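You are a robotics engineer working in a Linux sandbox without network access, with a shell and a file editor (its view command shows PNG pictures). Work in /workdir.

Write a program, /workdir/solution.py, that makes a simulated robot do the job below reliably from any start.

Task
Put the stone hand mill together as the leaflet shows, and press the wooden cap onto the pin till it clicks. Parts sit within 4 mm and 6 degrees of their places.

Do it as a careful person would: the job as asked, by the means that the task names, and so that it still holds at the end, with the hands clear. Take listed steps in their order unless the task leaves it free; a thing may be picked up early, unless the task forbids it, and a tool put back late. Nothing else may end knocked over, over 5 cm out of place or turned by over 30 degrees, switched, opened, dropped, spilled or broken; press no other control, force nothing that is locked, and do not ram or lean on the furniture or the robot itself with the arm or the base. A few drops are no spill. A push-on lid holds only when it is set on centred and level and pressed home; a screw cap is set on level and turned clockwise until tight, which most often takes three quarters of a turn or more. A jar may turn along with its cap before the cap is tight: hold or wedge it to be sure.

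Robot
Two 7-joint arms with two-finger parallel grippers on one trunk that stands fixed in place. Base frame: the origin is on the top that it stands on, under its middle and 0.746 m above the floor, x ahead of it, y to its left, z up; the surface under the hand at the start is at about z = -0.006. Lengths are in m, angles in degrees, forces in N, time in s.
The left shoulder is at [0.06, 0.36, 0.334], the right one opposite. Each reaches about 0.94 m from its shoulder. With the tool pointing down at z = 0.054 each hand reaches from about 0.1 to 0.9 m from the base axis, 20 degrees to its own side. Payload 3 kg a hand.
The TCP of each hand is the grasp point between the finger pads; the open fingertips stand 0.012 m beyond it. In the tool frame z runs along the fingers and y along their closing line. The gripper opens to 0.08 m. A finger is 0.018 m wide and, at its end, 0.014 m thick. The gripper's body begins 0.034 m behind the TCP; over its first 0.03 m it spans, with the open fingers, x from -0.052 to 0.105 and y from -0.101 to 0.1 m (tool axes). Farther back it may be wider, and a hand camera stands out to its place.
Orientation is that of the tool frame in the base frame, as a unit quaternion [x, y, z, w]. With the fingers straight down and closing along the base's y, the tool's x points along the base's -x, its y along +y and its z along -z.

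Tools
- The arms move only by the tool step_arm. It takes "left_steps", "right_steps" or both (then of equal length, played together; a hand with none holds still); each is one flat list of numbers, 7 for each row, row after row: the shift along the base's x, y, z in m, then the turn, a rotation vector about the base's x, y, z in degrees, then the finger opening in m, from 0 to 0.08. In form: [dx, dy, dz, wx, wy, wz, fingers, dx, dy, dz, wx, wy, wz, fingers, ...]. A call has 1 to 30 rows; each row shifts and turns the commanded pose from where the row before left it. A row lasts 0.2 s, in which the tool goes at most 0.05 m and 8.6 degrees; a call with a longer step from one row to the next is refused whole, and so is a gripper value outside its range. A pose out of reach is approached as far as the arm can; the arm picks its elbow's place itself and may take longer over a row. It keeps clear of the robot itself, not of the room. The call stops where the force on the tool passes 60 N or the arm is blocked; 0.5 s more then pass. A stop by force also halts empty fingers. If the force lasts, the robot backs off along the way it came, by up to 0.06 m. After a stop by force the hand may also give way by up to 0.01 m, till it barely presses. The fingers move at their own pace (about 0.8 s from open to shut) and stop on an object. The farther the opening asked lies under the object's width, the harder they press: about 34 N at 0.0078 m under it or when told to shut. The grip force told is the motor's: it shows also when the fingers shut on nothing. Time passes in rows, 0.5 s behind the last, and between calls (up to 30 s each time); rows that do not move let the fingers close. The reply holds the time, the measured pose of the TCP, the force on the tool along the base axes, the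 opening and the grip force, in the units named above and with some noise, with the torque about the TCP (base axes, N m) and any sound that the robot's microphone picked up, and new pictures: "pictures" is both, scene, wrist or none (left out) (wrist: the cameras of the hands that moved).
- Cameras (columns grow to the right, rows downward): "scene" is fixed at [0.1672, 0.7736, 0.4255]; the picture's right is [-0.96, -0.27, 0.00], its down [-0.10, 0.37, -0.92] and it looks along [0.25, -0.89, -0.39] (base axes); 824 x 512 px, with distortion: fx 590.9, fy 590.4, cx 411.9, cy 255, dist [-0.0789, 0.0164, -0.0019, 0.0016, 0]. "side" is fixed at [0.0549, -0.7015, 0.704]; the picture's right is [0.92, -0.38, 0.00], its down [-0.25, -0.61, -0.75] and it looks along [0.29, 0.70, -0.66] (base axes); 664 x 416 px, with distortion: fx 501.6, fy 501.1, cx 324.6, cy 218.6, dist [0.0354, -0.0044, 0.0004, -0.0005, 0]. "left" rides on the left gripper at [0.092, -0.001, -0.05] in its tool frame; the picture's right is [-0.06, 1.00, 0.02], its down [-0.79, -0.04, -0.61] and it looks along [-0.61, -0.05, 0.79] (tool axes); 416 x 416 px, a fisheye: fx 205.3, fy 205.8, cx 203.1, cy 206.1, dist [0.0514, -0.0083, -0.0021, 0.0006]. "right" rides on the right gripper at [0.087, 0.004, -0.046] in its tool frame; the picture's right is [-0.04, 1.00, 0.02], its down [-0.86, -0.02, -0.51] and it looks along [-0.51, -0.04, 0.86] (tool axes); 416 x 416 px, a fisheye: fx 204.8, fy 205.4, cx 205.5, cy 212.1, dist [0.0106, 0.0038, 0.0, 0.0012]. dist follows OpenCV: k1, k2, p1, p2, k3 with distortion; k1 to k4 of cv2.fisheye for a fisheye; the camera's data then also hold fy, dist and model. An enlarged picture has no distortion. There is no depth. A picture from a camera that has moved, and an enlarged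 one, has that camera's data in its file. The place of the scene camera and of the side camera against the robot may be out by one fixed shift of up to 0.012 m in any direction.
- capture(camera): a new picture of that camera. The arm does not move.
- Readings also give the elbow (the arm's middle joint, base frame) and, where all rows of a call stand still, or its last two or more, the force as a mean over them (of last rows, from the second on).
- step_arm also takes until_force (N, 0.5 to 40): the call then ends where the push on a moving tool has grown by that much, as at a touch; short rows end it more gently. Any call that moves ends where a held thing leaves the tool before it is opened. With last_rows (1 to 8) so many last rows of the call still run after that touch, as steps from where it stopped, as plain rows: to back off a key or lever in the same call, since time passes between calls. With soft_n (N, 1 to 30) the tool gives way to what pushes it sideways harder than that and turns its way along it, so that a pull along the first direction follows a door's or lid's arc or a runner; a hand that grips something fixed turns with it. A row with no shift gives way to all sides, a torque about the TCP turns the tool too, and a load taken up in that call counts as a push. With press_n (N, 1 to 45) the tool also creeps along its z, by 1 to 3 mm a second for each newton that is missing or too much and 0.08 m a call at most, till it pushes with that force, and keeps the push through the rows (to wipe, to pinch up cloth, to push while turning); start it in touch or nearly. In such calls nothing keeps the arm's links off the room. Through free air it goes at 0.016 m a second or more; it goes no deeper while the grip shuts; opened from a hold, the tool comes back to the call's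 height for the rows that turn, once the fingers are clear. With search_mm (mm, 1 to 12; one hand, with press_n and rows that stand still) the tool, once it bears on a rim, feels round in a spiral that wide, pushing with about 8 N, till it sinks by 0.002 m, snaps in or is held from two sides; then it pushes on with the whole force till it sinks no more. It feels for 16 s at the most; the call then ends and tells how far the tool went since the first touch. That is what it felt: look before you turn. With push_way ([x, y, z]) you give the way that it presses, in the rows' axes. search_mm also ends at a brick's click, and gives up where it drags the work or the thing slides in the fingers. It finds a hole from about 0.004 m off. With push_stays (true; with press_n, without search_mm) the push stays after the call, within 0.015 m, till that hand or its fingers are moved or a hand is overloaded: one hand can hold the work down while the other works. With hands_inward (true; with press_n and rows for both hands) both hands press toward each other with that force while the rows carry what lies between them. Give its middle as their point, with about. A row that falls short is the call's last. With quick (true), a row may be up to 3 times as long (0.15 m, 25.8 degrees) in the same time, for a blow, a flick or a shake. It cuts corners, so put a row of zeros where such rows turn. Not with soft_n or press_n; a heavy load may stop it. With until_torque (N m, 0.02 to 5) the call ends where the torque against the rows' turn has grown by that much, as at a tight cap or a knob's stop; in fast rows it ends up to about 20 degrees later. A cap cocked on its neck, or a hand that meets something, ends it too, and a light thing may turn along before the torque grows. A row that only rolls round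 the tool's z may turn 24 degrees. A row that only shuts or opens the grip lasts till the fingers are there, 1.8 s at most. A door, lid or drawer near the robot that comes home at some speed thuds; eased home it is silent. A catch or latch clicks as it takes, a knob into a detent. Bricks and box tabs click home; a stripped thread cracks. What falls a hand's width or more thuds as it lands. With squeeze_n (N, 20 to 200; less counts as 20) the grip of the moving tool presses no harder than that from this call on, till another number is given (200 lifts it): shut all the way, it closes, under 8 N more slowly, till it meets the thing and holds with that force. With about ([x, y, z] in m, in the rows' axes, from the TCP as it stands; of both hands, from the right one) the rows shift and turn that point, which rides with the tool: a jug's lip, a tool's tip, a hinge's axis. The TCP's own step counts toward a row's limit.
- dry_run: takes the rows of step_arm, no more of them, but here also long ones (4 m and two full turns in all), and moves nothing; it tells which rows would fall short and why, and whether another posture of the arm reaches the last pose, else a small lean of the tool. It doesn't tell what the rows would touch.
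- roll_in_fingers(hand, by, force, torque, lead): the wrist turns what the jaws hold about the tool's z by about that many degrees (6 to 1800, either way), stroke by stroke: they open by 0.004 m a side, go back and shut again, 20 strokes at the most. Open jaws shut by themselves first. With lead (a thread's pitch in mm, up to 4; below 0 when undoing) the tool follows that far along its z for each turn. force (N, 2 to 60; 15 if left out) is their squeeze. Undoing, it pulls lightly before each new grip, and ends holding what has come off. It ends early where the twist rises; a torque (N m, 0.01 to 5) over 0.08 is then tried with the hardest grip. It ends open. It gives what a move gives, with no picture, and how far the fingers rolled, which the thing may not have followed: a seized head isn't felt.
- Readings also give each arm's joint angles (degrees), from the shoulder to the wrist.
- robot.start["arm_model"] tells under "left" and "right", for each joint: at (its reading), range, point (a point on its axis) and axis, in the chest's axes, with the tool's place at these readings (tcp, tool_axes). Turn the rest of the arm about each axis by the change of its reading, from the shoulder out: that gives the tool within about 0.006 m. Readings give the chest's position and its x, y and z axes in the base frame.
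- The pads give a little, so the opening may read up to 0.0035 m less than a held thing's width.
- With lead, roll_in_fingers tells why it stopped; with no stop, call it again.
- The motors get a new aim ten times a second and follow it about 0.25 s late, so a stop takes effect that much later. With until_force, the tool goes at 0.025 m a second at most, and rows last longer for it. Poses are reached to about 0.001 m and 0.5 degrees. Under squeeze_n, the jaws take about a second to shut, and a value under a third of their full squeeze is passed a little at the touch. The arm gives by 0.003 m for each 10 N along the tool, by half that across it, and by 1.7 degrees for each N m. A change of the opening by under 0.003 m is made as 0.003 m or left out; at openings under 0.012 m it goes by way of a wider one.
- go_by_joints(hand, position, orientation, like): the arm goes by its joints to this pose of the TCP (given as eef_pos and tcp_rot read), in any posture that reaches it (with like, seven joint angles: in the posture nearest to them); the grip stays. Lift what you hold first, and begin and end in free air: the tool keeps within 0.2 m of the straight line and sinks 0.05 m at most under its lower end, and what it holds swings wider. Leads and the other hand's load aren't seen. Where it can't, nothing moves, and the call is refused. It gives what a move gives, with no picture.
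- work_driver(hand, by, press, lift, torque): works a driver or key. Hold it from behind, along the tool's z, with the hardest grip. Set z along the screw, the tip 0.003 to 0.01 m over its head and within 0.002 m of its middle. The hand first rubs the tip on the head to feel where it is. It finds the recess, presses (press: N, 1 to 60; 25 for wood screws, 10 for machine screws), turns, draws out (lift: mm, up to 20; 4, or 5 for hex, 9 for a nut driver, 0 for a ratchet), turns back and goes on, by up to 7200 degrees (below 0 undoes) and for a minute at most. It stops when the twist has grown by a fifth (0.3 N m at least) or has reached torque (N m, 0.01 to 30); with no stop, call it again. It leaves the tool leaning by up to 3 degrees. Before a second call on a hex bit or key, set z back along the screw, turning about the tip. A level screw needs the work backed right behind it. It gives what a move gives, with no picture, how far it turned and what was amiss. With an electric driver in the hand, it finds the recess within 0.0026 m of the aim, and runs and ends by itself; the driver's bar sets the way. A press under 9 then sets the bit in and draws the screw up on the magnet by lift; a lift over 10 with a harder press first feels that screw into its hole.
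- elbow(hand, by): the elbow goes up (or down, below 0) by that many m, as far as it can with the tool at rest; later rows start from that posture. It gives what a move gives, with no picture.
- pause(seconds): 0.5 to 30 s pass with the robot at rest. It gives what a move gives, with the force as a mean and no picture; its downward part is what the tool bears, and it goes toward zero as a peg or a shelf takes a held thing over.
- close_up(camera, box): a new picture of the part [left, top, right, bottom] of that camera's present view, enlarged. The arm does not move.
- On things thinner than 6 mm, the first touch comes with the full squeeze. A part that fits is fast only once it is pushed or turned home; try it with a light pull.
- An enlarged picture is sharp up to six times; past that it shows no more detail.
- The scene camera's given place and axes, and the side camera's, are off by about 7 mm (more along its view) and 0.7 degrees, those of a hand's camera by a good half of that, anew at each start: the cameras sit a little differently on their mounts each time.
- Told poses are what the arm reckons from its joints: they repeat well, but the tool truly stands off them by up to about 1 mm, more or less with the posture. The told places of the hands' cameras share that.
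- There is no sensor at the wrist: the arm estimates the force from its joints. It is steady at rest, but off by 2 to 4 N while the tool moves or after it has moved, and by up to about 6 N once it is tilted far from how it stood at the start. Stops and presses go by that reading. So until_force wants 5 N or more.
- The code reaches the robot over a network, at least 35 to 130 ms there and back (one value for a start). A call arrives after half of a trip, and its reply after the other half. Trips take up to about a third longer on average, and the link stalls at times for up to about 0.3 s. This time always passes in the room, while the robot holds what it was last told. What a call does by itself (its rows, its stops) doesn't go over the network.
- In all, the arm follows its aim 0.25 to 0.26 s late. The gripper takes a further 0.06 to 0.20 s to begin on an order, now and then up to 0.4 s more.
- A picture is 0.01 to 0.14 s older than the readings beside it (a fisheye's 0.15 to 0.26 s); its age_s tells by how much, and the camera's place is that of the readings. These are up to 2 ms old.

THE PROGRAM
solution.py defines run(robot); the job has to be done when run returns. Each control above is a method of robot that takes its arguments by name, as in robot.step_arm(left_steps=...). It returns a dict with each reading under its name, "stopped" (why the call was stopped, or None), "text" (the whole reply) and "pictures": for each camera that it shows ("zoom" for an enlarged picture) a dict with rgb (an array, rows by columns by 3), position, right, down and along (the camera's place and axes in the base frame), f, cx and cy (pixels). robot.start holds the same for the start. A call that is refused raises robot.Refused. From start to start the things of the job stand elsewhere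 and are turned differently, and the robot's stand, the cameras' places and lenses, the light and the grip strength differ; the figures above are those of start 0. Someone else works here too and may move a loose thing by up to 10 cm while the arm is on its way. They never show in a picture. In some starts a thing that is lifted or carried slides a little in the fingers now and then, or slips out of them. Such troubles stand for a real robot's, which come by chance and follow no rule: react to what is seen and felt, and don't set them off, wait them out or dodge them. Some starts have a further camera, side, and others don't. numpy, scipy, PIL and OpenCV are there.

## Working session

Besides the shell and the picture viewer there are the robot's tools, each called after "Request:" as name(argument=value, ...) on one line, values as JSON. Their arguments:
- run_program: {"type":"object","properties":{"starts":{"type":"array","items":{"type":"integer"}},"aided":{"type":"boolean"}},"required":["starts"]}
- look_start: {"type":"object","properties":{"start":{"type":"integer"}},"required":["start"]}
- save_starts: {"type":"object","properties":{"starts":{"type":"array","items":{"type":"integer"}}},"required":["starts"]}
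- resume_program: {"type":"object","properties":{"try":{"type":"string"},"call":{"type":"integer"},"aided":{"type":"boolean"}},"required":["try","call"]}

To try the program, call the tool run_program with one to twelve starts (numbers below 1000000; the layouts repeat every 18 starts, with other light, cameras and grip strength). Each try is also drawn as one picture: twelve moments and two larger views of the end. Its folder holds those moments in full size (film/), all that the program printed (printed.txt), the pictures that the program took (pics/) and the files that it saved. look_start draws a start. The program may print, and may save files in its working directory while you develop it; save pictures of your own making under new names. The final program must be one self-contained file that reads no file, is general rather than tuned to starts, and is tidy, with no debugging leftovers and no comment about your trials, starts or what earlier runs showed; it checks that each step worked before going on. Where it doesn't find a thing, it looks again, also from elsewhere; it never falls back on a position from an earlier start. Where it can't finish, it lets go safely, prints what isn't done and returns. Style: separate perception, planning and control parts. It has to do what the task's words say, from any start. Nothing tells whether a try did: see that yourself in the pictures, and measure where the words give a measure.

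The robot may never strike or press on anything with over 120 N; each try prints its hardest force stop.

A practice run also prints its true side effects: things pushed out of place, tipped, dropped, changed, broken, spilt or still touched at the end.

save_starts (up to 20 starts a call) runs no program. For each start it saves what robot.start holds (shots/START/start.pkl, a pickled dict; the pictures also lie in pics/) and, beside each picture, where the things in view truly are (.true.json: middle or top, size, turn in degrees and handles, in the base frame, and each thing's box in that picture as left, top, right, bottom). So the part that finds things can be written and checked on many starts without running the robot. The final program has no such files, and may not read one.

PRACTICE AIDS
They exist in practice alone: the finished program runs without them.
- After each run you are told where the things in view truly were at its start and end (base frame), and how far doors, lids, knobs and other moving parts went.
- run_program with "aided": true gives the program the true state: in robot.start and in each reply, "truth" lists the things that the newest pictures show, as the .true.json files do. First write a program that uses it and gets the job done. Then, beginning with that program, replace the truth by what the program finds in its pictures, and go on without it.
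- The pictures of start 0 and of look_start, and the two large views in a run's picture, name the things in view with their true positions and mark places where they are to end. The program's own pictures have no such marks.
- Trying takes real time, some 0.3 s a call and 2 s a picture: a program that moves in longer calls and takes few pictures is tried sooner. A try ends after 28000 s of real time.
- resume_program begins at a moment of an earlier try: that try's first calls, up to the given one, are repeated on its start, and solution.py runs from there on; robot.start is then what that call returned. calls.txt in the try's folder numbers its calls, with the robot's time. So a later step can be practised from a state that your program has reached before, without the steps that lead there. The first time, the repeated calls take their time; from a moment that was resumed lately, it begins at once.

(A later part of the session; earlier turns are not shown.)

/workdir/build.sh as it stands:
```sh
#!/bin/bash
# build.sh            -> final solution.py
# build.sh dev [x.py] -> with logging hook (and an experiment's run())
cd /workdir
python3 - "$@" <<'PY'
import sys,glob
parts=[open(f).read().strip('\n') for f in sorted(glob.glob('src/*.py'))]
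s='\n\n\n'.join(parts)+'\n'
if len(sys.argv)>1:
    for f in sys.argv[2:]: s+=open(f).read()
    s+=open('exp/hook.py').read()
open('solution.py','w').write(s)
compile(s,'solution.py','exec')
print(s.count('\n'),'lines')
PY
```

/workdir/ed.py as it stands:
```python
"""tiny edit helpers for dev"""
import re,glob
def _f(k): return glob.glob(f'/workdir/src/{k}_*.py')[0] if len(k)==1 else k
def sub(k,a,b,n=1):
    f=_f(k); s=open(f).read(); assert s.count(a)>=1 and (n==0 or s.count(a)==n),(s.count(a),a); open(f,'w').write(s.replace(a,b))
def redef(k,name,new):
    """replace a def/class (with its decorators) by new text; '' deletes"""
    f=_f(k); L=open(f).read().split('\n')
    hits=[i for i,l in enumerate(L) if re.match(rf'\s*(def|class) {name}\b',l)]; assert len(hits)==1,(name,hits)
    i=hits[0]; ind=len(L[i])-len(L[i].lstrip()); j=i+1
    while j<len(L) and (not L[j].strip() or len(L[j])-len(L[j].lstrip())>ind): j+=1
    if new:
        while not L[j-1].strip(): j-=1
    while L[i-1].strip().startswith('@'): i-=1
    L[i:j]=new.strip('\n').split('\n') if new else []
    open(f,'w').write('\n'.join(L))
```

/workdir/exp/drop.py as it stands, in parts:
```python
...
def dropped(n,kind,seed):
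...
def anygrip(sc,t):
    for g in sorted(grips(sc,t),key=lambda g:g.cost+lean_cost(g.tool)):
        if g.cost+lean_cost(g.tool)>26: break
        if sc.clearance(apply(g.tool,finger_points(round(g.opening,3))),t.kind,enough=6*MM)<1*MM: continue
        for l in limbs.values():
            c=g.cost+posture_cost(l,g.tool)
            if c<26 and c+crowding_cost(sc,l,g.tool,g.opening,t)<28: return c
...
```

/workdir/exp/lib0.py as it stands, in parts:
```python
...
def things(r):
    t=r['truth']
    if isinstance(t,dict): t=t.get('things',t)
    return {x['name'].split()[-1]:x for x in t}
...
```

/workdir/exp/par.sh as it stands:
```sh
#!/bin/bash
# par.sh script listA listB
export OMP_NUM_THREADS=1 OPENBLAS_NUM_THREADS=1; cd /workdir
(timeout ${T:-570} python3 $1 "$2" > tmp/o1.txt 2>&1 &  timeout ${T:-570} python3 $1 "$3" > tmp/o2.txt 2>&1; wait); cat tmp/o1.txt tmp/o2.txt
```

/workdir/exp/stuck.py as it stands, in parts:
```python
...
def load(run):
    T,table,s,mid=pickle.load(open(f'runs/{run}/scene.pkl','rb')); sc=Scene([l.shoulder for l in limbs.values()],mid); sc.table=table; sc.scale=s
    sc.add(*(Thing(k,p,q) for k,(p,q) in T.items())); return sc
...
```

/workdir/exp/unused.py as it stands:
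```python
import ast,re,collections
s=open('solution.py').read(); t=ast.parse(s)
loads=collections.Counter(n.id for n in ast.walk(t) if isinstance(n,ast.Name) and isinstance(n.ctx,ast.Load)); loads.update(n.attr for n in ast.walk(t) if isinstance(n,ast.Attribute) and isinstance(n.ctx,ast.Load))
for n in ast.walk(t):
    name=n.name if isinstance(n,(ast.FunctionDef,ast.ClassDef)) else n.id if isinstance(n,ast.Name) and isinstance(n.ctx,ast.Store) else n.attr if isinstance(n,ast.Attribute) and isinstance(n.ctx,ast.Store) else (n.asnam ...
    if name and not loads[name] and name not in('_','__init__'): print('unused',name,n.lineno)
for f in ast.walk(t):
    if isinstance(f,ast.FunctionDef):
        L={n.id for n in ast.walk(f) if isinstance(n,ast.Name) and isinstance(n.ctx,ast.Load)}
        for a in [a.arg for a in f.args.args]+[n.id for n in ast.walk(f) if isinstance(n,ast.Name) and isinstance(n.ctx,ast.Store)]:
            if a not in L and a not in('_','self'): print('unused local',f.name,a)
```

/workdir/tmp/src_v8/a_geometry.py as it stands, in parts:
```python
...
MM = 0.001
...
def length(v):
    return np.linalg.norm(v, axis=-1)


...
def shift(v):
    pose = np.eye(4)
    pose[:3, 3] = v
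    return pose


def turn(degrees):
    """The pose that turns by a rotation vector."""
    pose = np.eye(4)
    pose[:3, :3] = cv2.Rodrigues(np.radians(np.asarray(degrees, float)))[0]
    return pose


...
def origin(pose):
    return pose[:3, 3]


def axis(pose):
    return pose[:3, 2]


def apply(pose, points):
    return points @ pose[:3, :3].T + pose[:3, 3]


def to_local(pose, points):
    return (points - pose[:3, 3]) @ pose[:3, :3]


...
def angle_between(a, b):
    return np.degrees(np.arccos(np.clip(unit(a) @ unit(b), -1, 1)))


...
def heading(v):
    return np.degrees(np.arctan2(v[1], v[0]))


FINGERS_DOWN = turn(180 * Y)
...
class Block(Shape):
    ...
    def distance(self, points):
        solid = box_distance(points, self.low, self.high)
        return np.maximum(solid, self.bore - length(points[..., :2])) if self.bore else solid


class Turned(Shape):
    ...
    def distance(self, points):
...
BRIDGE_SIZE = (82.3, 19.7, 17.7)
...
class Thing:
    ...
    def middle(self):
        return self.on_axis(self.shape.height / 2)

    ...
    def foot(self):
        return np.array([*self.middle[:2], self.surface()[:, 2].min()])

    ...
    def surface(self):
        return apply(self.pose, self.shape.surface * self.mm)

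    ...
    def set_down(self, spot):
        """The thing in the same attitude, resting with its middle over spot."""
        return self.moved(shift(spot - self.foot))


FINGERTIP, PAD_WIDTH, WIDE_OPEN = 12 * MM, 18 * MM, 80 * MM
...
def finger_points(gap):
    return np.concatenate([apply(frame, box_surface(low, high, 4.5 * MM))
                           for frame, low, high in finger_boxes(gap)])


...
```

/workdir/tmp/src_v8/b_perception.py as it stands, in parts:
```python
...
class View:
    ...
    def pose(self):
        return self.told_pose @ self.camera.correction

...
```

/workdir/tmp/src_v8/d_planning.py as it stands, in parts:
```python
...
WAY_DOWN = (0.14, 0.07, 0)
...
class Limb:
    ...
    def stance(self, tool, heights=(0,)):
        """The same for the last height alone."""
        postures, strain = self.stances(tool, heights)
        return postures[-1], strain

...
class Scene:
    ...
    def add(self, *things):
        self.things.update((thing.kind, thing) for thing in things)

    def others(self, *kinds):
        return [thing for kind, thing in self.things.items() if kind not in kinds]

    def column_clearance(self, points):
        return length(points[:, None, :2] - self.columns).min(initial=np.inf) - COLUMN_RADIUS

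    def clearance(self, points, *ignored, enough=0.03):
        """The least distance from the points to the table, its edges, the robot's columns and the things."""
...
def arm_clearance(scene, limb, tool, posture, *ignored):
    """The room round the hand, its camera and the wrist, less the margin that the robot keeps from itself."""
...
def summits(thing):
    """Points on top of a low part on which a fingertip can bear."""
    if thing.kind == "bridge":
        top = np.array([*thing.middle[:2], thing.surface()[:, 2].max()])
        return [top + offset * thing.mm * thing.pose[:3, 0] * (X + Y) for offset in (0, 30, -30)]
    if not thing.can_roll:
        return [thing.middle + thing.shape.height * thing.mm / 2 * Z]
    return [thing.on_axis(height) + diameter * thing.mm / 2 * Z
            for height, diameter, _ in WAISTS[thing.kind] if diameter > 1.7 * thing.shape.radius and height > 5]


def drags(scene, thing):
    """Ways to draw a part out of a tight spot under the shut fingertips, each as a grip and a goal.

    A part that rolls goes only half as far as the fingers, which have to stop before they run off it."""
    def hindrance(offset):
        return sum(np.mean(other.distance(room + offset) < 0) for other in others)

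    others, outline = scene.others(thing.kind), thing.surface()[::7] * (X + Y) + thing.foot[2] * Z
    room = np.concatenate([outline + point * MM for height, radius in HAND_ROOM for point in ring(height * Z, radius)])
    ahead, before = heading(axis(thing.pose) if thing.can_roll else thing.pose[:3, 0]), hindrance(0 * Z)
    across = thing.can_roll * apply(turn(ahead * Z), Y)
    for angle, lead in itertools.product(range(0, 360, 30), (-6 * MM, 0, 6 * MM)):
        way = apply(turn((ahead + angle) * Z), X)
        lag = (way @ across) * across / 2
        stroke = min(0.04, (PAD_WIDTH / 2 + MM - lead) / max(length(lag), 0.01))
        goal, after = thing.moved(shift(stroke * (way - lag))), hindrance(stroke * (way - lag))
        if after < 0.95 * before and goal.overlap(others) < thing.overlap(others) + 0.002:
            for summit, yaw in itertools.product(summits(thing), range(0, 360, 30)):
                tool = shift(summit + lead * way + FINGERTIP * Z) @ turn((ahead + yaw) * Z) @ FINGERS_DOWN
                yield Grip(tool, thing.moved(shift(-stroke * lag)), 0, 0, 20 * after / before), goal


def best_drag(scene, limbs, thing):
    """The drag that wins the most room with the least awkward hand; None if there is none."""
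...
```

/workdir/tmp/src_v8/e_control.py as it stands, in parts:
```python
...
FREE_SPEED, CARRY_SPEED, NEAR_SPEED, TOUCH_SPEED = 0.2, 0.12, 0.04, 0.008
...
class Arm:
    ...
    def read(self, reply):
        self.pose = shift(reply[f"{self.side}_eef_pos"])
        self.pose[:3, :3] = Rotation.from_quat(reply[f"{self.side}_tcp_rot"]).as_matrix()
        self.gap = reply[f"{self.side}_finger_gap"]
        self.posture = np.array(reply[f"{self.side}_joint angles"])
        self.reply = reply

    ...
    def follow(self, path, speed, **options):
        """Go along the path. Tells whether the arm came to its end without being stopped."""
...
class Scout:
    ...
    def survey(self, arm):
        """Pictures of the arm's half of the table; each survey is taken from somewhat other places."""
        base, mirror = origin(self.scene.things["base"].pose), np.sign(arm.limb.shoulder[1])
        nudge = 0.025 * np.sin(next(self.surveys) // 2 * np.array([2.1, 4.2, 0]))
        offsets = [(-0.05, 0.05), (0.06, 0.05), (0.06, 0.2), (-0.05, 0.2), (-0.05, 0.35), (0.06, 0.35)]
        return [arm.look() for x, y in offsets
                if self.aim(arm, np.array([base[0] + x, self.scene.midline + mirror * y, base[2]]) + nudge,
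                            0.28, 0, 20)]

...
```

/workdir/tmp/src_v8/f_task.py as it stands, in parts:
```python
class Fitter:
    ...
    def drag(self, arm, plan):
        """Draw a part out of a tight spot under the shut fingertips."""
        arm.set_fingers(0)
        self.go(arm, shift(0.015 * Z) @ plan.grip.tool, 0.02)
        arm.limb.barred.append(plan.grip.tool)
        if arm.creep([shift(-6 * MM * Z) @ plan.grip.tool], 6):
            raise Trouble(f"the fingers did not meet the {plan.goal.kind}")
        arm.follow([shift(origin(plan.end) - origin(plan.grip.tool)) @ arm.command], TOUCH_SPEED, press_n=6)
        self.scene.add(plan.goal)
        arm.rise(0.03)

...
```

View /workdir/tmp/m.png

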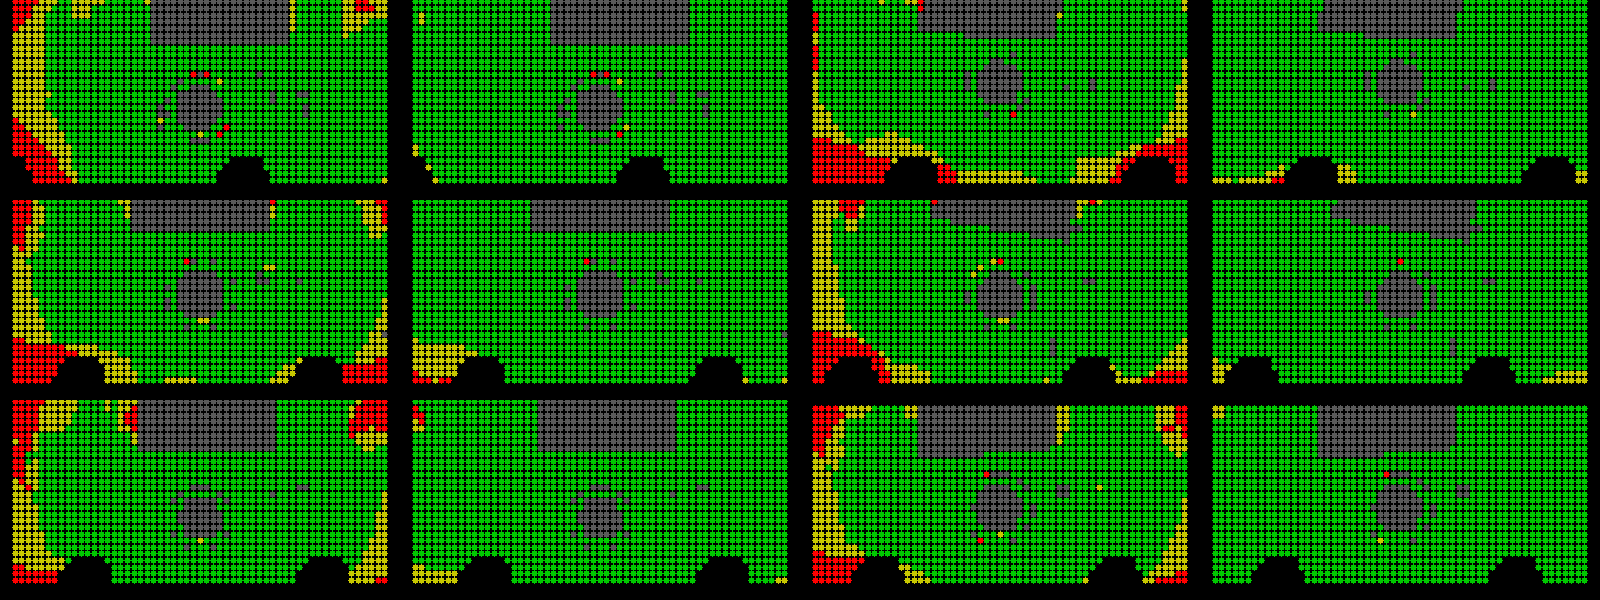

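```bash
cd /workdir && python3 - <<'EOF'
exec(open('ed.py').read())
sub('e','''        """Pictures of the arm's half of the table; each survey is taken from somewhat other places."""
        base, mirror = origin(self.scene.things["base"].pose), np.sign(arm.limb.shoulder[1])
        nudge = 0.025 * np.sin(next(self.surveys) // 2 * np.array([2.1, 4.2, 0]))
        offsets = [(-0.05, 0.05), (0.06, 0.05), (0.06, 0.2), (-0.05, 0.2), (-0.05, 0.35), (0.06, 0.35)]
''','''        """Pictures of the arm's half of the table. Later surveys are taken from other places and range more widely."""
        base, mirror = origin(self.scene.things["base"].pose), np.sign(arm.limb.shoulder[1])
        repeats = next(self.surveys) // 2
        nudge = 0.025 * np.sin(repeats * np.array([2.1, 4.2, 0]))
        offsets = [(-0.05, 0.05), (0.06, 0.05), (0.06, 0.2), (-0.05, 0.2), (-0.05, 0.35), (0.06, 0.35)]
        if repeats:
            offsets = [(-0.15, 0.15), *offsets, (0.15, 0.45), (0, 0.52), (-0.12, 0.5)]
''')
sub('d','''        top = np.array([*thing.middle[:2], thing.surface()[:, 2].max()])
        return [top + offset * thing.mm * thing.pose[:3, 0] * (X + Y) for offset in (0, 30, -30)]
''','''        top = thing.middle + np.abs(thing.pose[2, 1:3]) @ BRIDGE_SIZE[1:] * thing.mm / 2 * Z
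        return [top + offset * thing.mm * thing.pose[:3, 0] for offset in (0, 30, -30)]
''')
EOF
python3 exp/stuck.py "[('045_start118','cap'),('045_start107','bridge')]"; ls tmp/stuck*.png; grep -n "leaflet" src/a_geometry.py
```

```text
045_start118 [ 0.5248 -0.3166  0.0097] 89.17808464367923 1.024552508494964
351 0
    [-7.7, -1.0, -2.7, 7.0, 55.0, 3.0, 'right', 31.6]
    [-7.7, -1.0, -2.7, 3.0, 55.0, 3.0, 'right', 38.6]
    [-8.4, -0.7, -3.4, 4.6, 55.0, 3.5, 'right', 31.6]
045_start107 [ 0.2418 -0.1124  0.0106] 168.9856936443386 0.9996761003118363
3710 0
    [-3.0, -2.0, 3.1, 16.7, 55.0, 0.1, 'right', 60.0]
    [-3.1, -2.1, 3.1, 20.7, 55.0, 0.1, 'right', 53.0]
    [-4.1, -2.3, 0.9, 14.9, 55.0, 0.1, 'right', 60.0]
045_start118 None 25
045_start107 ('left', np.float64(12.2), np.float64(11.0), 0, 0) 27
tmp/stuck0.png
tmp/stuck1.png
285:    """The leaflet on its stand: its foot runs along y and it leans back toward +x."""
314:    "leaflet": Easel(),
```

```bash
cd /workdir && sed -n 280,320p src/a_geometry.py; python3 exp/show.py 045_start118 "[200,203,205,206]" 4 400
```

```text
        sockets = [self.socket.distance(points - place) for place in self.places]
        return np.min([super().distance(points), *sockets], 0)


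class Easel(Shape):
    """The leaflet on its stand: its foot runs along y and it leans back toward +x."""

    def __init__(self, width=420.0, slope=300.0, lean=np.radians(30), depth=193.0):
        super().__init__(np.hypot(width / 2, depth), slope * np.cos(lean) + 5)
        top, half = slope * np.array([np.sin(lean), 0, np.cos(lean)]), width / 2 * Y
        self.normal = np.array([-np.cos(lean), 0, np.sin(lean)])
        self.low, self.high = -half, half + depth * X + self.height * Z
        self.surface = np.array([-half, half, top - half, top + half])
        for start, end in ((-half, half), (top - half, top + half), (-half, top - half), (half, top + half)):
            self.add_edge(straight_edge(start + 3 * Z, end + 3 * Z, self.normal, -self.normal, 8.0))

    def distance(self, points):
        return np.maximum(box_distance(points, self.low, self.high), points @ self.normal)


SHAPES = {
    "base": Turned([(0, 0), (94.4, 0), (105, 28), (99, 28), (94, TRAY_FLOOR), (STONE_RADIUS, TRAY_FLOOR),
                    (STONE_RADIUS, BED_HEIGHT - 2), (STONE_RADIUS - 2, BED_HEIGHT), (22.2, BED_HEIGHT),
                    (18, BOSS_HEIGHT), (8.4, BOSS_HEIGHT), (7.5, BOSS_HEIGHT - 1), (7.5, BORE_FLOOR),
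                    (0, BORE_FLOOR)], 5.0, sharp=(2, 3, 5, 7, 9, 10, 11)),
    "stone": Runner(),
    "pin": Turned([(0, 0), (6, 0), (7, 1), (7, 28), (5, 30), (5, PIN_SHOULDER - 0.5), (4, PIN_SHOULDER),
                   (4, PIN_LENGTH - 1.3), (2.8, PIN_LENGTH), (0, PIN_LENGTH)], 1.2, sharp=(3, 4, 5, 7)),
    "bridge": Block(BRIDGE_SIZE, 2.0, bore=5.9),
    "cap": Turned([(0, 0), (12.5, 0), (13, 2), (13, 14), (11, 19), (6.2, 22), (0, 22)], 1.0),
    "handle": Turned([(0, 0), (6.8, 0), (8, 1.5), (8, 24), (10.5, 24), (11.5, 30), (13.5, 70),
                      (12, 86), (9.4, 89.3), (4.7, 92), (0, 92)], 1.5),
    "board": Block(BOARD_SIZE, 6.0),
    "rack": Rack(),
    "leaflet": Easel(),
}


@dataclass(frozen=True, eq=False)
class Thing:
    """A shape at a pose; score tells how well the pictures bear it out, from 0 to 1."""
```

View /workdir/tmp/m.png

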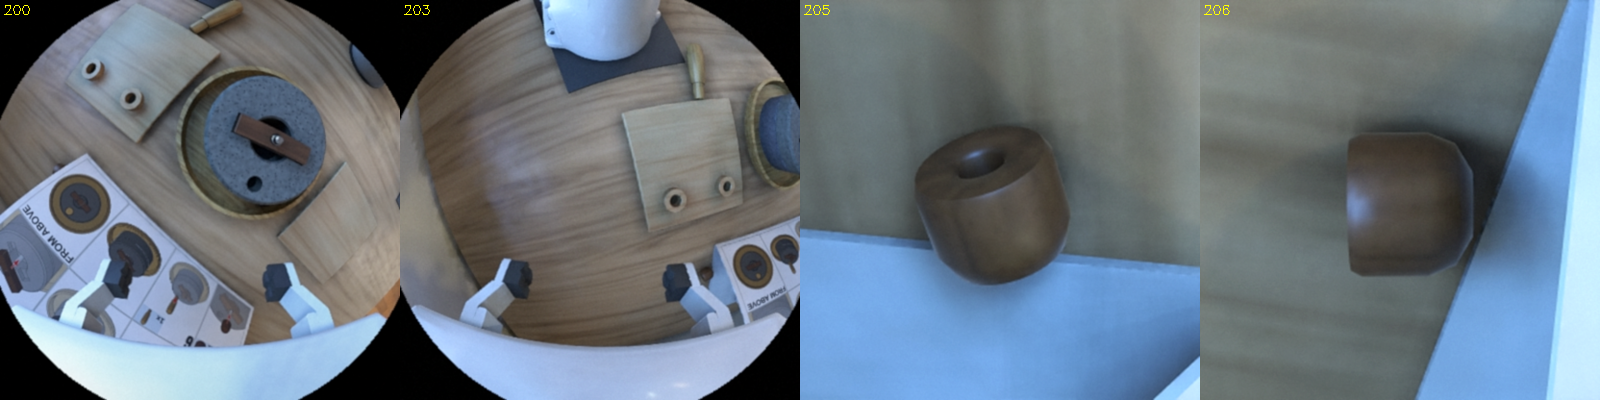

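```bash
cd /workdir && grep -n "def finger_boxes" -A22 src/a_geometry.py; cat tmp/c2.py; cat exp/drop.py | head -60
```

```text
390:def finger_boxes(gap):
391-    """The fingers in the tool frame, as boxes (frame, low corner, high corner)."""
392-    boxes = []
393-    for side in (0, 180):
394-        pad = turn(side * Z) @ shift(gap / 2 * Y)
395-        shank = pad @ shift(np.array([0, 12, -5]) * MM) @ turn(30 * X)
396-        boxes += [(pad, (-9, 0, -5.5), (9, 15, 12)), (shank, (-10, -4, -22), (10, 4, 0)),
397-                  (pad, (-10.5, 12, -36), (10.5, 27, -23))]
398-    return [(frame, np.array(low) * MM, np.array(high) * MM) for frame, low, high in boxes]
399-
400-
401-PALM_BOX = (np.eye(4), np.array([-23, -103, -112]) * MM, np.array([23, 103, -34]) * MM)
402-
403-
404-@lru_cache(maxsize=None)
405-def finger_points(gap):
406-    return np.concatenate([apply(frame, box_surface(low, high, 4.5 * MM))
407-                           for frame, low, high in finger_boxes(gap)])
408-
409-
410-def points_on(*boxes):
411-    """Points on boxes that are given as (low corner, high corner, spacing), in millimetres."""
412-    return np.concatenate([box_surface(np.array(low), np.array(high), step) for low, high, step in boxes]) * MM
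_m=__name__; __name__='x'
exec(open('exp/stuck.py').read()); exec('def plot'+open('exp/drop.py').read().split('def plot')[1].split("if __name__")[0])
ims=[];lab=[]
for c in eval(sys.argv[1]):
    if len(c)==3: sc,t=dropped(c[1],c[0],c[2])
    else: sc=load(c[0]); t=sc.things[c[1]]
    [x.barred.clear() for x in limbs.values()]
    for step in range(4):
        t=sc.things[t.kind]; t0=time.time(); p=best_drag(sc,limbs,t)
        ex=[(p.goal.surface(),(255,160,0)),(apply(p.grip.tool,finger_points(0)[finger_points(0)[:,2]>0.011]),(0,160,0))] if p else []
        ims.append(plot(sc,t,ex)); lab.append(f'{c[0][-6:]} {c[1]} {p and round(p.cost,1)}'); print(c,step,np.round(t.middle,3),round(sc.midline,3),p and p.cost,round(time.time()-t0,1))
        if not p: break
        sc.add(p.goal)
        if anygrip(sc,p.goal): print('  free'); break
montage(ims,f'tmp/c2_{len(eval(sys.argv[1])[0])}.png',5,260,lab)
exec(open('exp/sim.py').read().split("if __name__")[0])
def dropped(n,kind,seed):
    rng=np.random.default_rng([n,seed]); sc=mkscene(n)
    for k in SEATS:
        if k==kind: break
        sc.add(sc.things[k].at(sc.seat(k)))
    t0=sc.things[kind]; base=sc.things['base']
    while True:
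        tilt={'pin':[90],'handle':[86],'cap':[0,90,90,180],'bridge':[0]}[kind]
        R=turn(rng.uniform(0,360)*Z)@turn(rng.choice(tilt)*Y)@turn((kind=='bridge')*rng.choice([0,90])*X)
        p=t0.middle+rng.uniform(0,0.5)*(base.middle-t0.middle)+apply(turn(rng.uniform(0,360)*Z),X)*rng.uniform(0.02,0.13); p[2]=sc.table
        if length((p-base.middle)[:2])<0.085: continue
        t=t0.at(R); on=[b for b in sc.others() if b.kind in('rack','board') and b.distance(p+5*MM*Z)<0]
        if on: p[2]+=10*on[0].mm
        steps=[(0,0)]+[(d,a) for d in np.arange(1,50,1.5) for a in range(0,360,30)]
        for d,a in steps:
            c=t.set_down(p+apply(turn(a*Z),X)*d*MM); S=np.concatenate([c.surface(),apply(c.pose,c.shape.core[::5]*c.mm)])
            if length((c.middle-base.middle)[:2])>0.09 and all(o.distance(S).min()>-0.3*MM for o in sc.others(kind) if length(o.middle-c.middle)<o.extent+c.extent) and sc.column_clearance(S)>0 and mast_clearance(S)>0: break
        else: continue
        sc.add(c); return sc,c
def anygrip(sc,t):
    for g in sorted(grips(sc,t),key=lambda g:g.cost+lean_cost(g.tool)):
        if g.cost+lean_cost(g.tool)>26: break
        if sc.clearance(apply(g.tool,finger_points(round(g.opening,3))),t.kind,enough=6*MM)<1*MM: continue
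        for l in limbs.values():
            c=g.cost+posture_cost(l,g.tool)
            if c<26 and c+crowding_cost(sc,l,g.tool,g.opening,t)<28: return c
def plot(sc,t,extra=()):
    im=np.full((300,300,3),255,np.uint8); g=lattice(np.arange(300)[::-1]-150,np.arange(300)[::-1]-150,[0])*MM+[*t.middle[:2],sc.table]
    for h,c in ((5,220),(15,170),(27,140),(50,90)):
        for o in sc.others(t.kind): im.reshape(-1,3)[o.distance(g+h*sc.scale*MM*Z)<0]=c
    im.reshape(-1,3)[length(g[:,None,:2]-sc.columns).min(1)<COLUMN_RADIUS]=(0,0,200)
    for P,c in [(t.surface(),(255,0,0)),*extra]:
        for p in P: cv2.circle(im,(int(150-(p[1]-t.middle[1])*1e3),int(150-(p[0]-t.middle[0])*1e3)),1,c,-1)
    return im
if __name__=='__main__':
    kind,seeds=eval(sys.argv[1]); bad=[]; tot=0; t0=time.time()
    for seed in seeds:
        for n in range(18):
            sc,t=dropped(n,kind,seed); tot+=1
            if anygrip(sc,t) is None: bad.append((f'{n}/{seed}',plot(sc,t)))
    print(kind,len(bad),'of',tot,[b[0] for b in bad],round(time.time()-t0))
    if bad: montage([b[1] for b in bad[:28]],f'tmp/drop_{kind}.png',7,220,[b[0] for b in bad[:28]])
```

```bash
cd /workdir && python3 - <<'EOF'
exec(open('ed.py').read())
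sub('d','''            for summit, yaw in itertools.product(summits(thing), range(0, 360, 30)):
                tool = shift(summit + lead * way + FINGERTIP * Z) @ turn((ahead + yaw) * Z) @ FINGERS_DOWN
''','''            hands = [on_fingertips(lean) for lean in (0, 42, -42) if lean == 0 or (lead == 0 and length(lag) < 0.01)]
            for summit, yaw, hand in itertools.product(summits(thing), range(0, 360, 30), hands):
                tool = shift(summit + lead * way) @ turn((ahead + yaw) * Z) @ hand
''')
sub('d','''def drags(scene, thing):''','''def on_fingertips(lean):
    """The pose of a hand that leans by this angle and bears on the origin with its fingertips."""
    return FINGERS_DOWN @ turn(lean * Y) @ shift(np.sign(lean) * PAD_WIDTH / 2 * X - FINGERTIP * Z)


def drags(scene, thing):''')
sub('f','''        arm.follow([shift(origin(plan.end) - origin(plan.grip.tool)) @ arm.command], TOUCH_SPEED, press_n=6)
''','''        end = shift(origin(plan.end) - origin(plan.grip.tool)) @ arm.command
        arm.follow([end], TOUCH_SPEED, press_n=7, push_way=[0, 0, -1])
''')
EOF
sed -i 's/p and p.cost,round(time/p and (round(p.cost,1),round(angle_between(axis(p.grip.tool),-Z))),round(time/' tmp/c2.py
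ls runs/*/scene.pkl | tr '\n' ' '; python3 tmp/c2.py "[('045_start118','cap'),('045_start107','bridge'),('037_start78','bridge')]"
```

```text
runs/035_start0/scene.pkl runs/035_start2/scene.pkl runs/035_start5/scene.pkl runs/035_start9/scene.pkl runs/036_start10/scene.pkl runs/036_start2/scene.pkl runs/038_start108/scene.pkl runs/038_start109/scene.pkl runs/038_start110/scene.pkl runs/038_start111/scene.pkl runs/038_start112/scene.pkl runs/038_start113/scene.pkl runs/038_start114/scene.pkl runs/038_start115/scene.pkl runs/038_start116/scene.pkl runs/038_start117/scene.pkl runs/038_start118/scene.pkl runs/038_start119/scene.pkl runs/040_start100/scene.pkl runs/040_start101/scene.pkl runs/040_start102/scene.pkl runs/040_start103/scene.pkl runs/040_start106/scene.pkl runs/040_start108/scene.pkl runs/040_start110/scene.pkl runs/040_start112/scene.pkl runs/041_start106/scene.pkl runs/042_start106/scene.pkl runs/043_start100/scene.pkl runs/044_start101/scene.pkl runs/045_start104/scene.pkl runs/045_start105/scene.pkl runs/045_start107/scene.pkl runs/045_start109/scene.pkl runs/045_start111/scene.pkl runs/045_start113/scene.pkl runs/045_start115/scene.pkl runs/045_start117/scene.pkl runs/045_start118/scene.pkl runs/045_start119/scene.pkl ('045_start118', 'cap') 0 [ 0.525 -0.317  0.01 ] -0.088 None 3.4
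('045_start107', 'bridge') 0 [ 0.242 -0.112  0.011] -0.229 (np.float64(12.2), 0) 2.6
  freeTraceback (most recent call last):
  File "/workdir/tmp/c2.py", line 6, in <module>
    else: sc=load(c[0]); t=sc.things[c[1]]
             ~~~~^^^^^^
  File "<string>", line 3, in load
FileNotFoundError: [Errno 2] No such file or directory: 'runs/037_start78/scene.pkl'
```

```bash
cd /workdir && cat > tmp/c3.py <<'EOF'
_m=__name__; __name__='x'
exec(open('exp/stuck.py').read())
sc=load('045_start118'); t=sc.things['cap']; L=sc.things['leaflet']
print(to_local(L.pose,t.middle), heading(L.pose[:3,0]), heading(axis(t.pose)), sc.far_edge)
D=list(drags(sc,t)); print(len(D))
out=[]
for lean in (0,30,42,50,60,-30,-42,-50,-60):
    best=[]
    for yaw in range(0,360,10):
        tool=shift(summits(t)[0])@turn(yaw*Z)@on_fingertips(lean)
        f=min(sc.clearance(apply(shift(h*Z)@tool,finger_points(0)),t.kind,enough=6*MM) for h in (0,0.015,0.04))
        for sd,l in limbs.items():
            q,s=l.stance(tool,WAY_DOWN)
            if s==np.inf: continue
            a=arm_clearance(sc,l,tool,q,t.kind)
            best.append((round(min(f-MM,a-5*MM)*1e3,1),round(f*1e3,1),round(a*1e3,1),yaw,sd,round(s,1)))
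    print(lean,[tuple(map(str,b)) for b in sorted(best,reverse=True)[:2]])
EOF
python3 tmp/c3.py; grep -n "def hand_points" -A22 src/a_geometry.py
```

```text
[ 0.0607 -0.2248  0.0118] -10.0 97.78351042343245 0.6970000002086163
480
0 [('-30.1', '-12.2', '-25.1', '10', 'right', '0.0'), ('-31.2', '-11.9', '-26.2', '20', 'right', '0.0')]
30 [('-12.6', '-1.2', '-7.6', '270', 'right', '2.8'), ('-16.0', '-9.7', '-11.0', '180', 'right', '4.7')]
42 [('-11.7', '-10.2', '-6.7', '170', 'right', '4.7'), ('-11.7', '-10.2', '-6.7', '170', 'left', '6.6')]
50 [('-8.7', '-2.2', '-3.7', '210', 'right', '5.0'), ('-9.7', '0.8', '-4.7', '280', 'right', '2.7')]
60 [('-1.1', '3.2', '3.9', '280', 'right', '3.4'), ('-1.5', '-0.5', '12.9', '210', 'right', '5.3')]
-30 [('-11.9', '1.2', '-6.9', '80', 'right', '5.0'), ('-13.7', '-6.3', '-8.7', '20', 'right', '7.8')]
-42 [('-7.6', '-2.9', '-2.6', '20', 'right', '6.2'), ('-7.6', '-3.3', '-2.6', '30', 'right', '6.8')]
-50 [('-22.8', '0.8', '-17.8', '100', 'right', '3.7'), ('-22.8', '-2.2', '-17.8', '30', 'right', '6.3')]
-60 [('-40.5', '3.2', '-35.5', '100', 'right', '4.5'), ('-40.5', '1.5', '-35.5', '110', 'right', '3.1')]
415:def hand_points():
416-    """Points on the palm, its plug and the flange, in the tool frame."""
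417-    return points_on((PALM_BOX[1] / MM, PALM_BOX[2] / MM, 11), ((-53, -19, -88), (-28, 19, -48), 11),
418-                     ((-48, -85, -165), (48, 85, -112), 25), ((-50, -50, -290), (50, 50, -165), 25))
419-
420-
421-def wrist_points():
422-    """Points on the wrist and the forearm; the wrist's hinge runs along y and the forearm comes from -z."""
423-    drum = [ring(y * Z, radius) for y, radius in ((-60, 20), (-35, 48), (20, 52), (75, 52), (105, 40), (125, 15))]
424-    strut = [ring(80 * Y - z * Z, 35) for z in (60, 120)]
425-    return np.concatenate([apply(turn(-90 * X), np.concatenate(drum)), *strut])[::2] * MM
426-
427-
428-def camera_points(camera):
429-    return points_on((camera / MM - (14, 16, 30), camera / MM + (24, 16, 6), 10), ((23, -7, -100), (85, 7, -68), 14))
430-
431-
```

```bash
cd /workdir && cat > tmp/c4.py <<'EOF'
_m=__name__; __name__='x'
exec(open('exp/stuck.py').read())
def rolled(n,kind,seed):
    # a part that rolled from near its pick place till it met something
    rng=np.random.default_rng([n,seed,7]); sc,t=dropped(n,kind,seed)
    p=t.foot.copy(); p[2]=sc.table; way=apply(turn(rng.uniform(0,360)*Z),X)
    if any(o.distance(t.set_down(p).surface()).min()<-MM for o in sc.others(kind)): return None
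    for d in np.arange(0,0.3,0.002):
        c=t.set_down(p+d*way); S=c.surface()
        if abs(c.middle[1]-sc.midline)>0.5 or c.middle[0]<0.05: return None
        hit={o.kind:o.distance(S).min() for o in sc.others(kind)}; hit['col']=sc.column_clearance(S); hit['mast']=length(S[:,:2]).min()-0.05
        k=min(hit,key=hit.get)
        if hit[k]<0.002:
            if k not in('col','mast','leaflet'): return None
            sc.add(c); return sc,c,k
cnt=0
for seed in eval(sys.argv[1]):
  for n in range(18):
    for kind in ('pin','cap','handle','bridge'):
        r=rolled(n,kind,seed)
        if not r: continue
        sc,t,k=r
        if anygrip(sc,t): print(k,'grip'); continue
        p=best_drag(sc,limbs,t); print(k,'none' if p is None else f'drag{round(angle_between(axis(p.grip.tool),-Z))}',flush=True)
EOF
(timeout 500 python3 tmp/c4.py "range(0,6)" > tmp/o1.txt 2>&1 & timeout 500 python3 tmp/c4.py "range(6,12)" > tmp/o2.txt 2>&1; wait); cat tmp/o1.txt tmp/o2.txt | sort | uniq -c
```

```text
      1 col drag42
      6 col grip
     23 col none
     11 leaflet drag0
      1 leaflet drag42
     41 leaflet grip
      5 leaflet none
      2 mast grip
      8 mast none
```

```bash
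cd /workdir && python3 - <<'EOF'
exec(open('ed.py').read())
sub('d','''            hands = [on_fingertips(lean) for lean in (0, 42, -42) if lean == 0 or (lead == 0 and length(lag) < 0.01)]
            for summit, yaw, hand in itertools.product(summits(thing), range(0, 360, 30), hands):
                tool = shift(summit + lead * way) @ turn((ahead + yaw) * Z) @ hand
''','''            for summit, yaw in itertools.product(summits(thing), range(0, 360, 30)):
                tool = shift(summit + lead * way + FINGERTIP * Z) @ turn((ahead + yaw) * Z) @ FINGERS_DOWN
''')
sub('d','''def on_fingertips(lean):
    """The pose of a hand that leans by this angle and bears on the origin with its fingertips."""
    return FINGERS_DOWN @ turn(lean * Y) @ shift(np.sign(lean) * PAD_WIDTH / 2 * X - FINGERTIP * Z)


def drags(scene, thing):''','''def drags(scene, thing):''')
sub('f','''        end = shift(origin(plan.end) - origin(plan.grip.tool)) @ arm.command
        arm.follow([end], TOUCH_SPEED, press_n=7, push_way=[0, 0, -1])
''','''        arm.follow([shift(origin(plan.end) - origin(plan.grip.tool)) @ arm.command], TOUCH_SPEED, press_n=6)
''')
EOF
./build.sh && diff tmp/final_v8.py solution.py; awk 'length>120{print FILENAME":"FNR}' src/*.py; python3 exp/unused.py; exp/par.sh exp/mock.py "range(9)" "[*range(9,18),24]" 2>&1 | tail -22 | cut -c1-160
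```

```text
2213 lines
1491,1492c1491,1492
<         top = np.array([*thing.middle[:2], thing.surface()[:, 2].max()])
<         return [top + offset * thing.mm * thing.pose[:3, 0] * (X + Y) for offset in (0, 30, -30)]
---
>         top = thing.middle + np.abs(thing.pose[2, 1:3]) @ BRIDGE_SIZE[1:] * thing.mm / 2 * Z
>         return [top + offset * thing.mm * thing.pose[:3, 0] for offset in (0, 30, -30)]
1815c1815
<         """Pictures of the arm's half of the table; each survey is taken from somewhat other places."""
---
>         """Pictures of the arm's half of the table. Later surveys are taken from other places and range more widely."""
1817c1817,1818
<         nudge = 0.025 * np.sin(next(self.surveys) // 2 * np.array([2.1, 4.2, 0]))
---
>         repeats = next(self.surveys) // 2
>         nudge = 0.025 * np.sin(repeats * np.array([2.1, 4.2, 0]))
1818a1820,1821
>         if repeats:
>             offsets = [(-0.15, 0.15), *offsets, (0.15, 0.45), (0, 0.52), (-0.12, 0.5)]
unused run 2209
0 pL(12:1.0) sR(12:0.4) sR bR(25:0.8,1.0) cR(0:1.0) hL(12:1.0) | The mill is assembled. | [] 107p 296c 9s
1 pL(12:1.0) sR(12:0.4) sR bR(25:0.8,1.0) cL(12:1.0) hL(12:1.0) | The mill is assembled. | [] 107p 296c 22s
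2 pL(12:1.0) sR(12:0.4) sR bL(25:0.7,1.0) cL(0:1.0) hL(12:1.0) | The mill is assembled. | ['r edge@raise_hands', 'r edge@find_base/park'] 107p 301c 9s
3 pL(12:1.0) sR(12:0.5) sR bL bL(40:1.0,1.0) cR(0:1.0) hR(12:1.0) | The mill is assembled. | [] 114p 333c 17s
4 pR(12:1.0) sR(12:0.4) sR bR(25:0.7,1.0) cL(12:1.0) hL(12:1.0) | The mill is assembled. | [] 107p 296c 16s
5 pL(12:1.0) sR(0:0.4) sR bR bL bL bR(25:0.7,1.0) cL(0:1.0) hR(12:1.0) | The mill is assembled. | ['r edge@raise_hands', 'r edge@find_base'] 128p 402c 36s
6 pL(12:1.0) sR(12:0.5) sR bR bR(25:0.8,1.0) cL(12:1.0) hR(12:1.0) | The mill is assembled. | [] 114p 326c 24s
7 pL(12:1.0) sR(12:0.4) sR bL bL bR(25:0.8,1.0) cL(0:1.0) hL(12:1.0) | The mill is assembled. | ['r edge@raise_hands', 'r edge@find_base/park'] 121p 369c 30s
8 pR(12:1.0) sR(12:0.4) sR bR(25:0.6,1.0) cR(25:1.0) hL(12:1.0) | The mill is assembled. | [] 107p 296c 17s
9 pL(12:1.0) sR(12:0.4) sR bL bL(40:0.9,1.0) cR(0:1.0) hR(12:1.0) | The mill is assembled. | [] 114p 329c 16s
10 pR(12:1.0) sL(12:0.4) sL bR(40:0.8,1.0) cR(12:1.0) hL hL(0:1.0) | The mill is assembled. | [] 114p 331c 23s
11 pR(12:1.0) sR(12:0.4) sR bR(25:0.8,1.0) cL(12:0.9) hR(12:1.0) | The mill is assembled. | [] 107p 294c 20s
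12 pR(12:1.0) sR(12:0.4) sR bR(40:0.9,1.0) cR(0:1.0) hR(0:1.0) | The mill is assembled. | [] 107p 290c 9s
13 pL(12:1.0) sR(12:0.4) sR bL(40:0.9,1.0) cL(0:1.0) hL(12:1.0) | The mill is assembled. | [] 107p 297c 14s
14 pL(12:1.0) sR(12:0.4) sR bL(25:0.9,1.0) cL(0:1.0) hR(12:1.0) | The mill is assembled. | [] 107p 302c 10s
15 pL(12:1.0) sR(12:0.4) sR bL(40:0.9,1.0) cL(0:1.0) hL(12:1.0) | The mill is assembled. | [] 107p 297c 11s
16 pR(12:1.0) sR(12:0.4) sR bL(40:0.9,1.0) cR(0:1.0) hL(12:1.0) | The mill is assembled. | [] 107p 295c 9s
17 pR(12:1.0) sL(12:0.4) sL bR bL(25:0.8,1.0) cR(12:1.0) hL(0:1.0) | The mill is assembled. | [] 114p 347c 21s
24 pL(12:1.0) sR(12:0.5) sR bR bR bL bR(40:1.0,1.0) cL(12:1.0) hR(12:1.0) | The mill is assembled. | [] 128p 394c 54s
```

```bash
cd /workdir && cp solution.py tmp/final_v9.py && rm -rf tmp/src_v9 && cp -r src tmp/src_v9 && head -30 solution.py && grep -n "open(\|pickle\|truth" solution.py; tail -8 solution.py
```

```text
"""Assemble the stone hand mill: pin, upper stone, bridge, cap (pressed till it clicks), handle.

Geometry:   poses, and the shapes of the parts and of the hand.
Perception: finds those shapes in the hand cameras' pictures and calibrates the cameras.
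Planning:   chooses viewpoints, grips and routes that keep clear of everything.
Control:    drives the arms and carries out the steps, checking each one.

Poses are 4 x 4 matrices in the base frame, in metres. Shapes are written in millimetres
for a mill of nominal size; the size of the mill at hand is measured on its base.
"""
import heapq
import itertools
import re
from dataclasses import dataclass, replace
from functools import cached_property, lru_cache

import cv2
import numpy as np
from scipy.optimize import least_squares
from scipy.spatial.transform import Rotation

# ======================================================================================
# Geometry
# ======================================================================================

MM = 0.001
X, Y, Z = np.eye(3)


def unit(v):
            print("The mill is assembled.")


def run(robot):
    job = Job(robot)
    job.assemble()
    job.withdraw()
    job.report()
```

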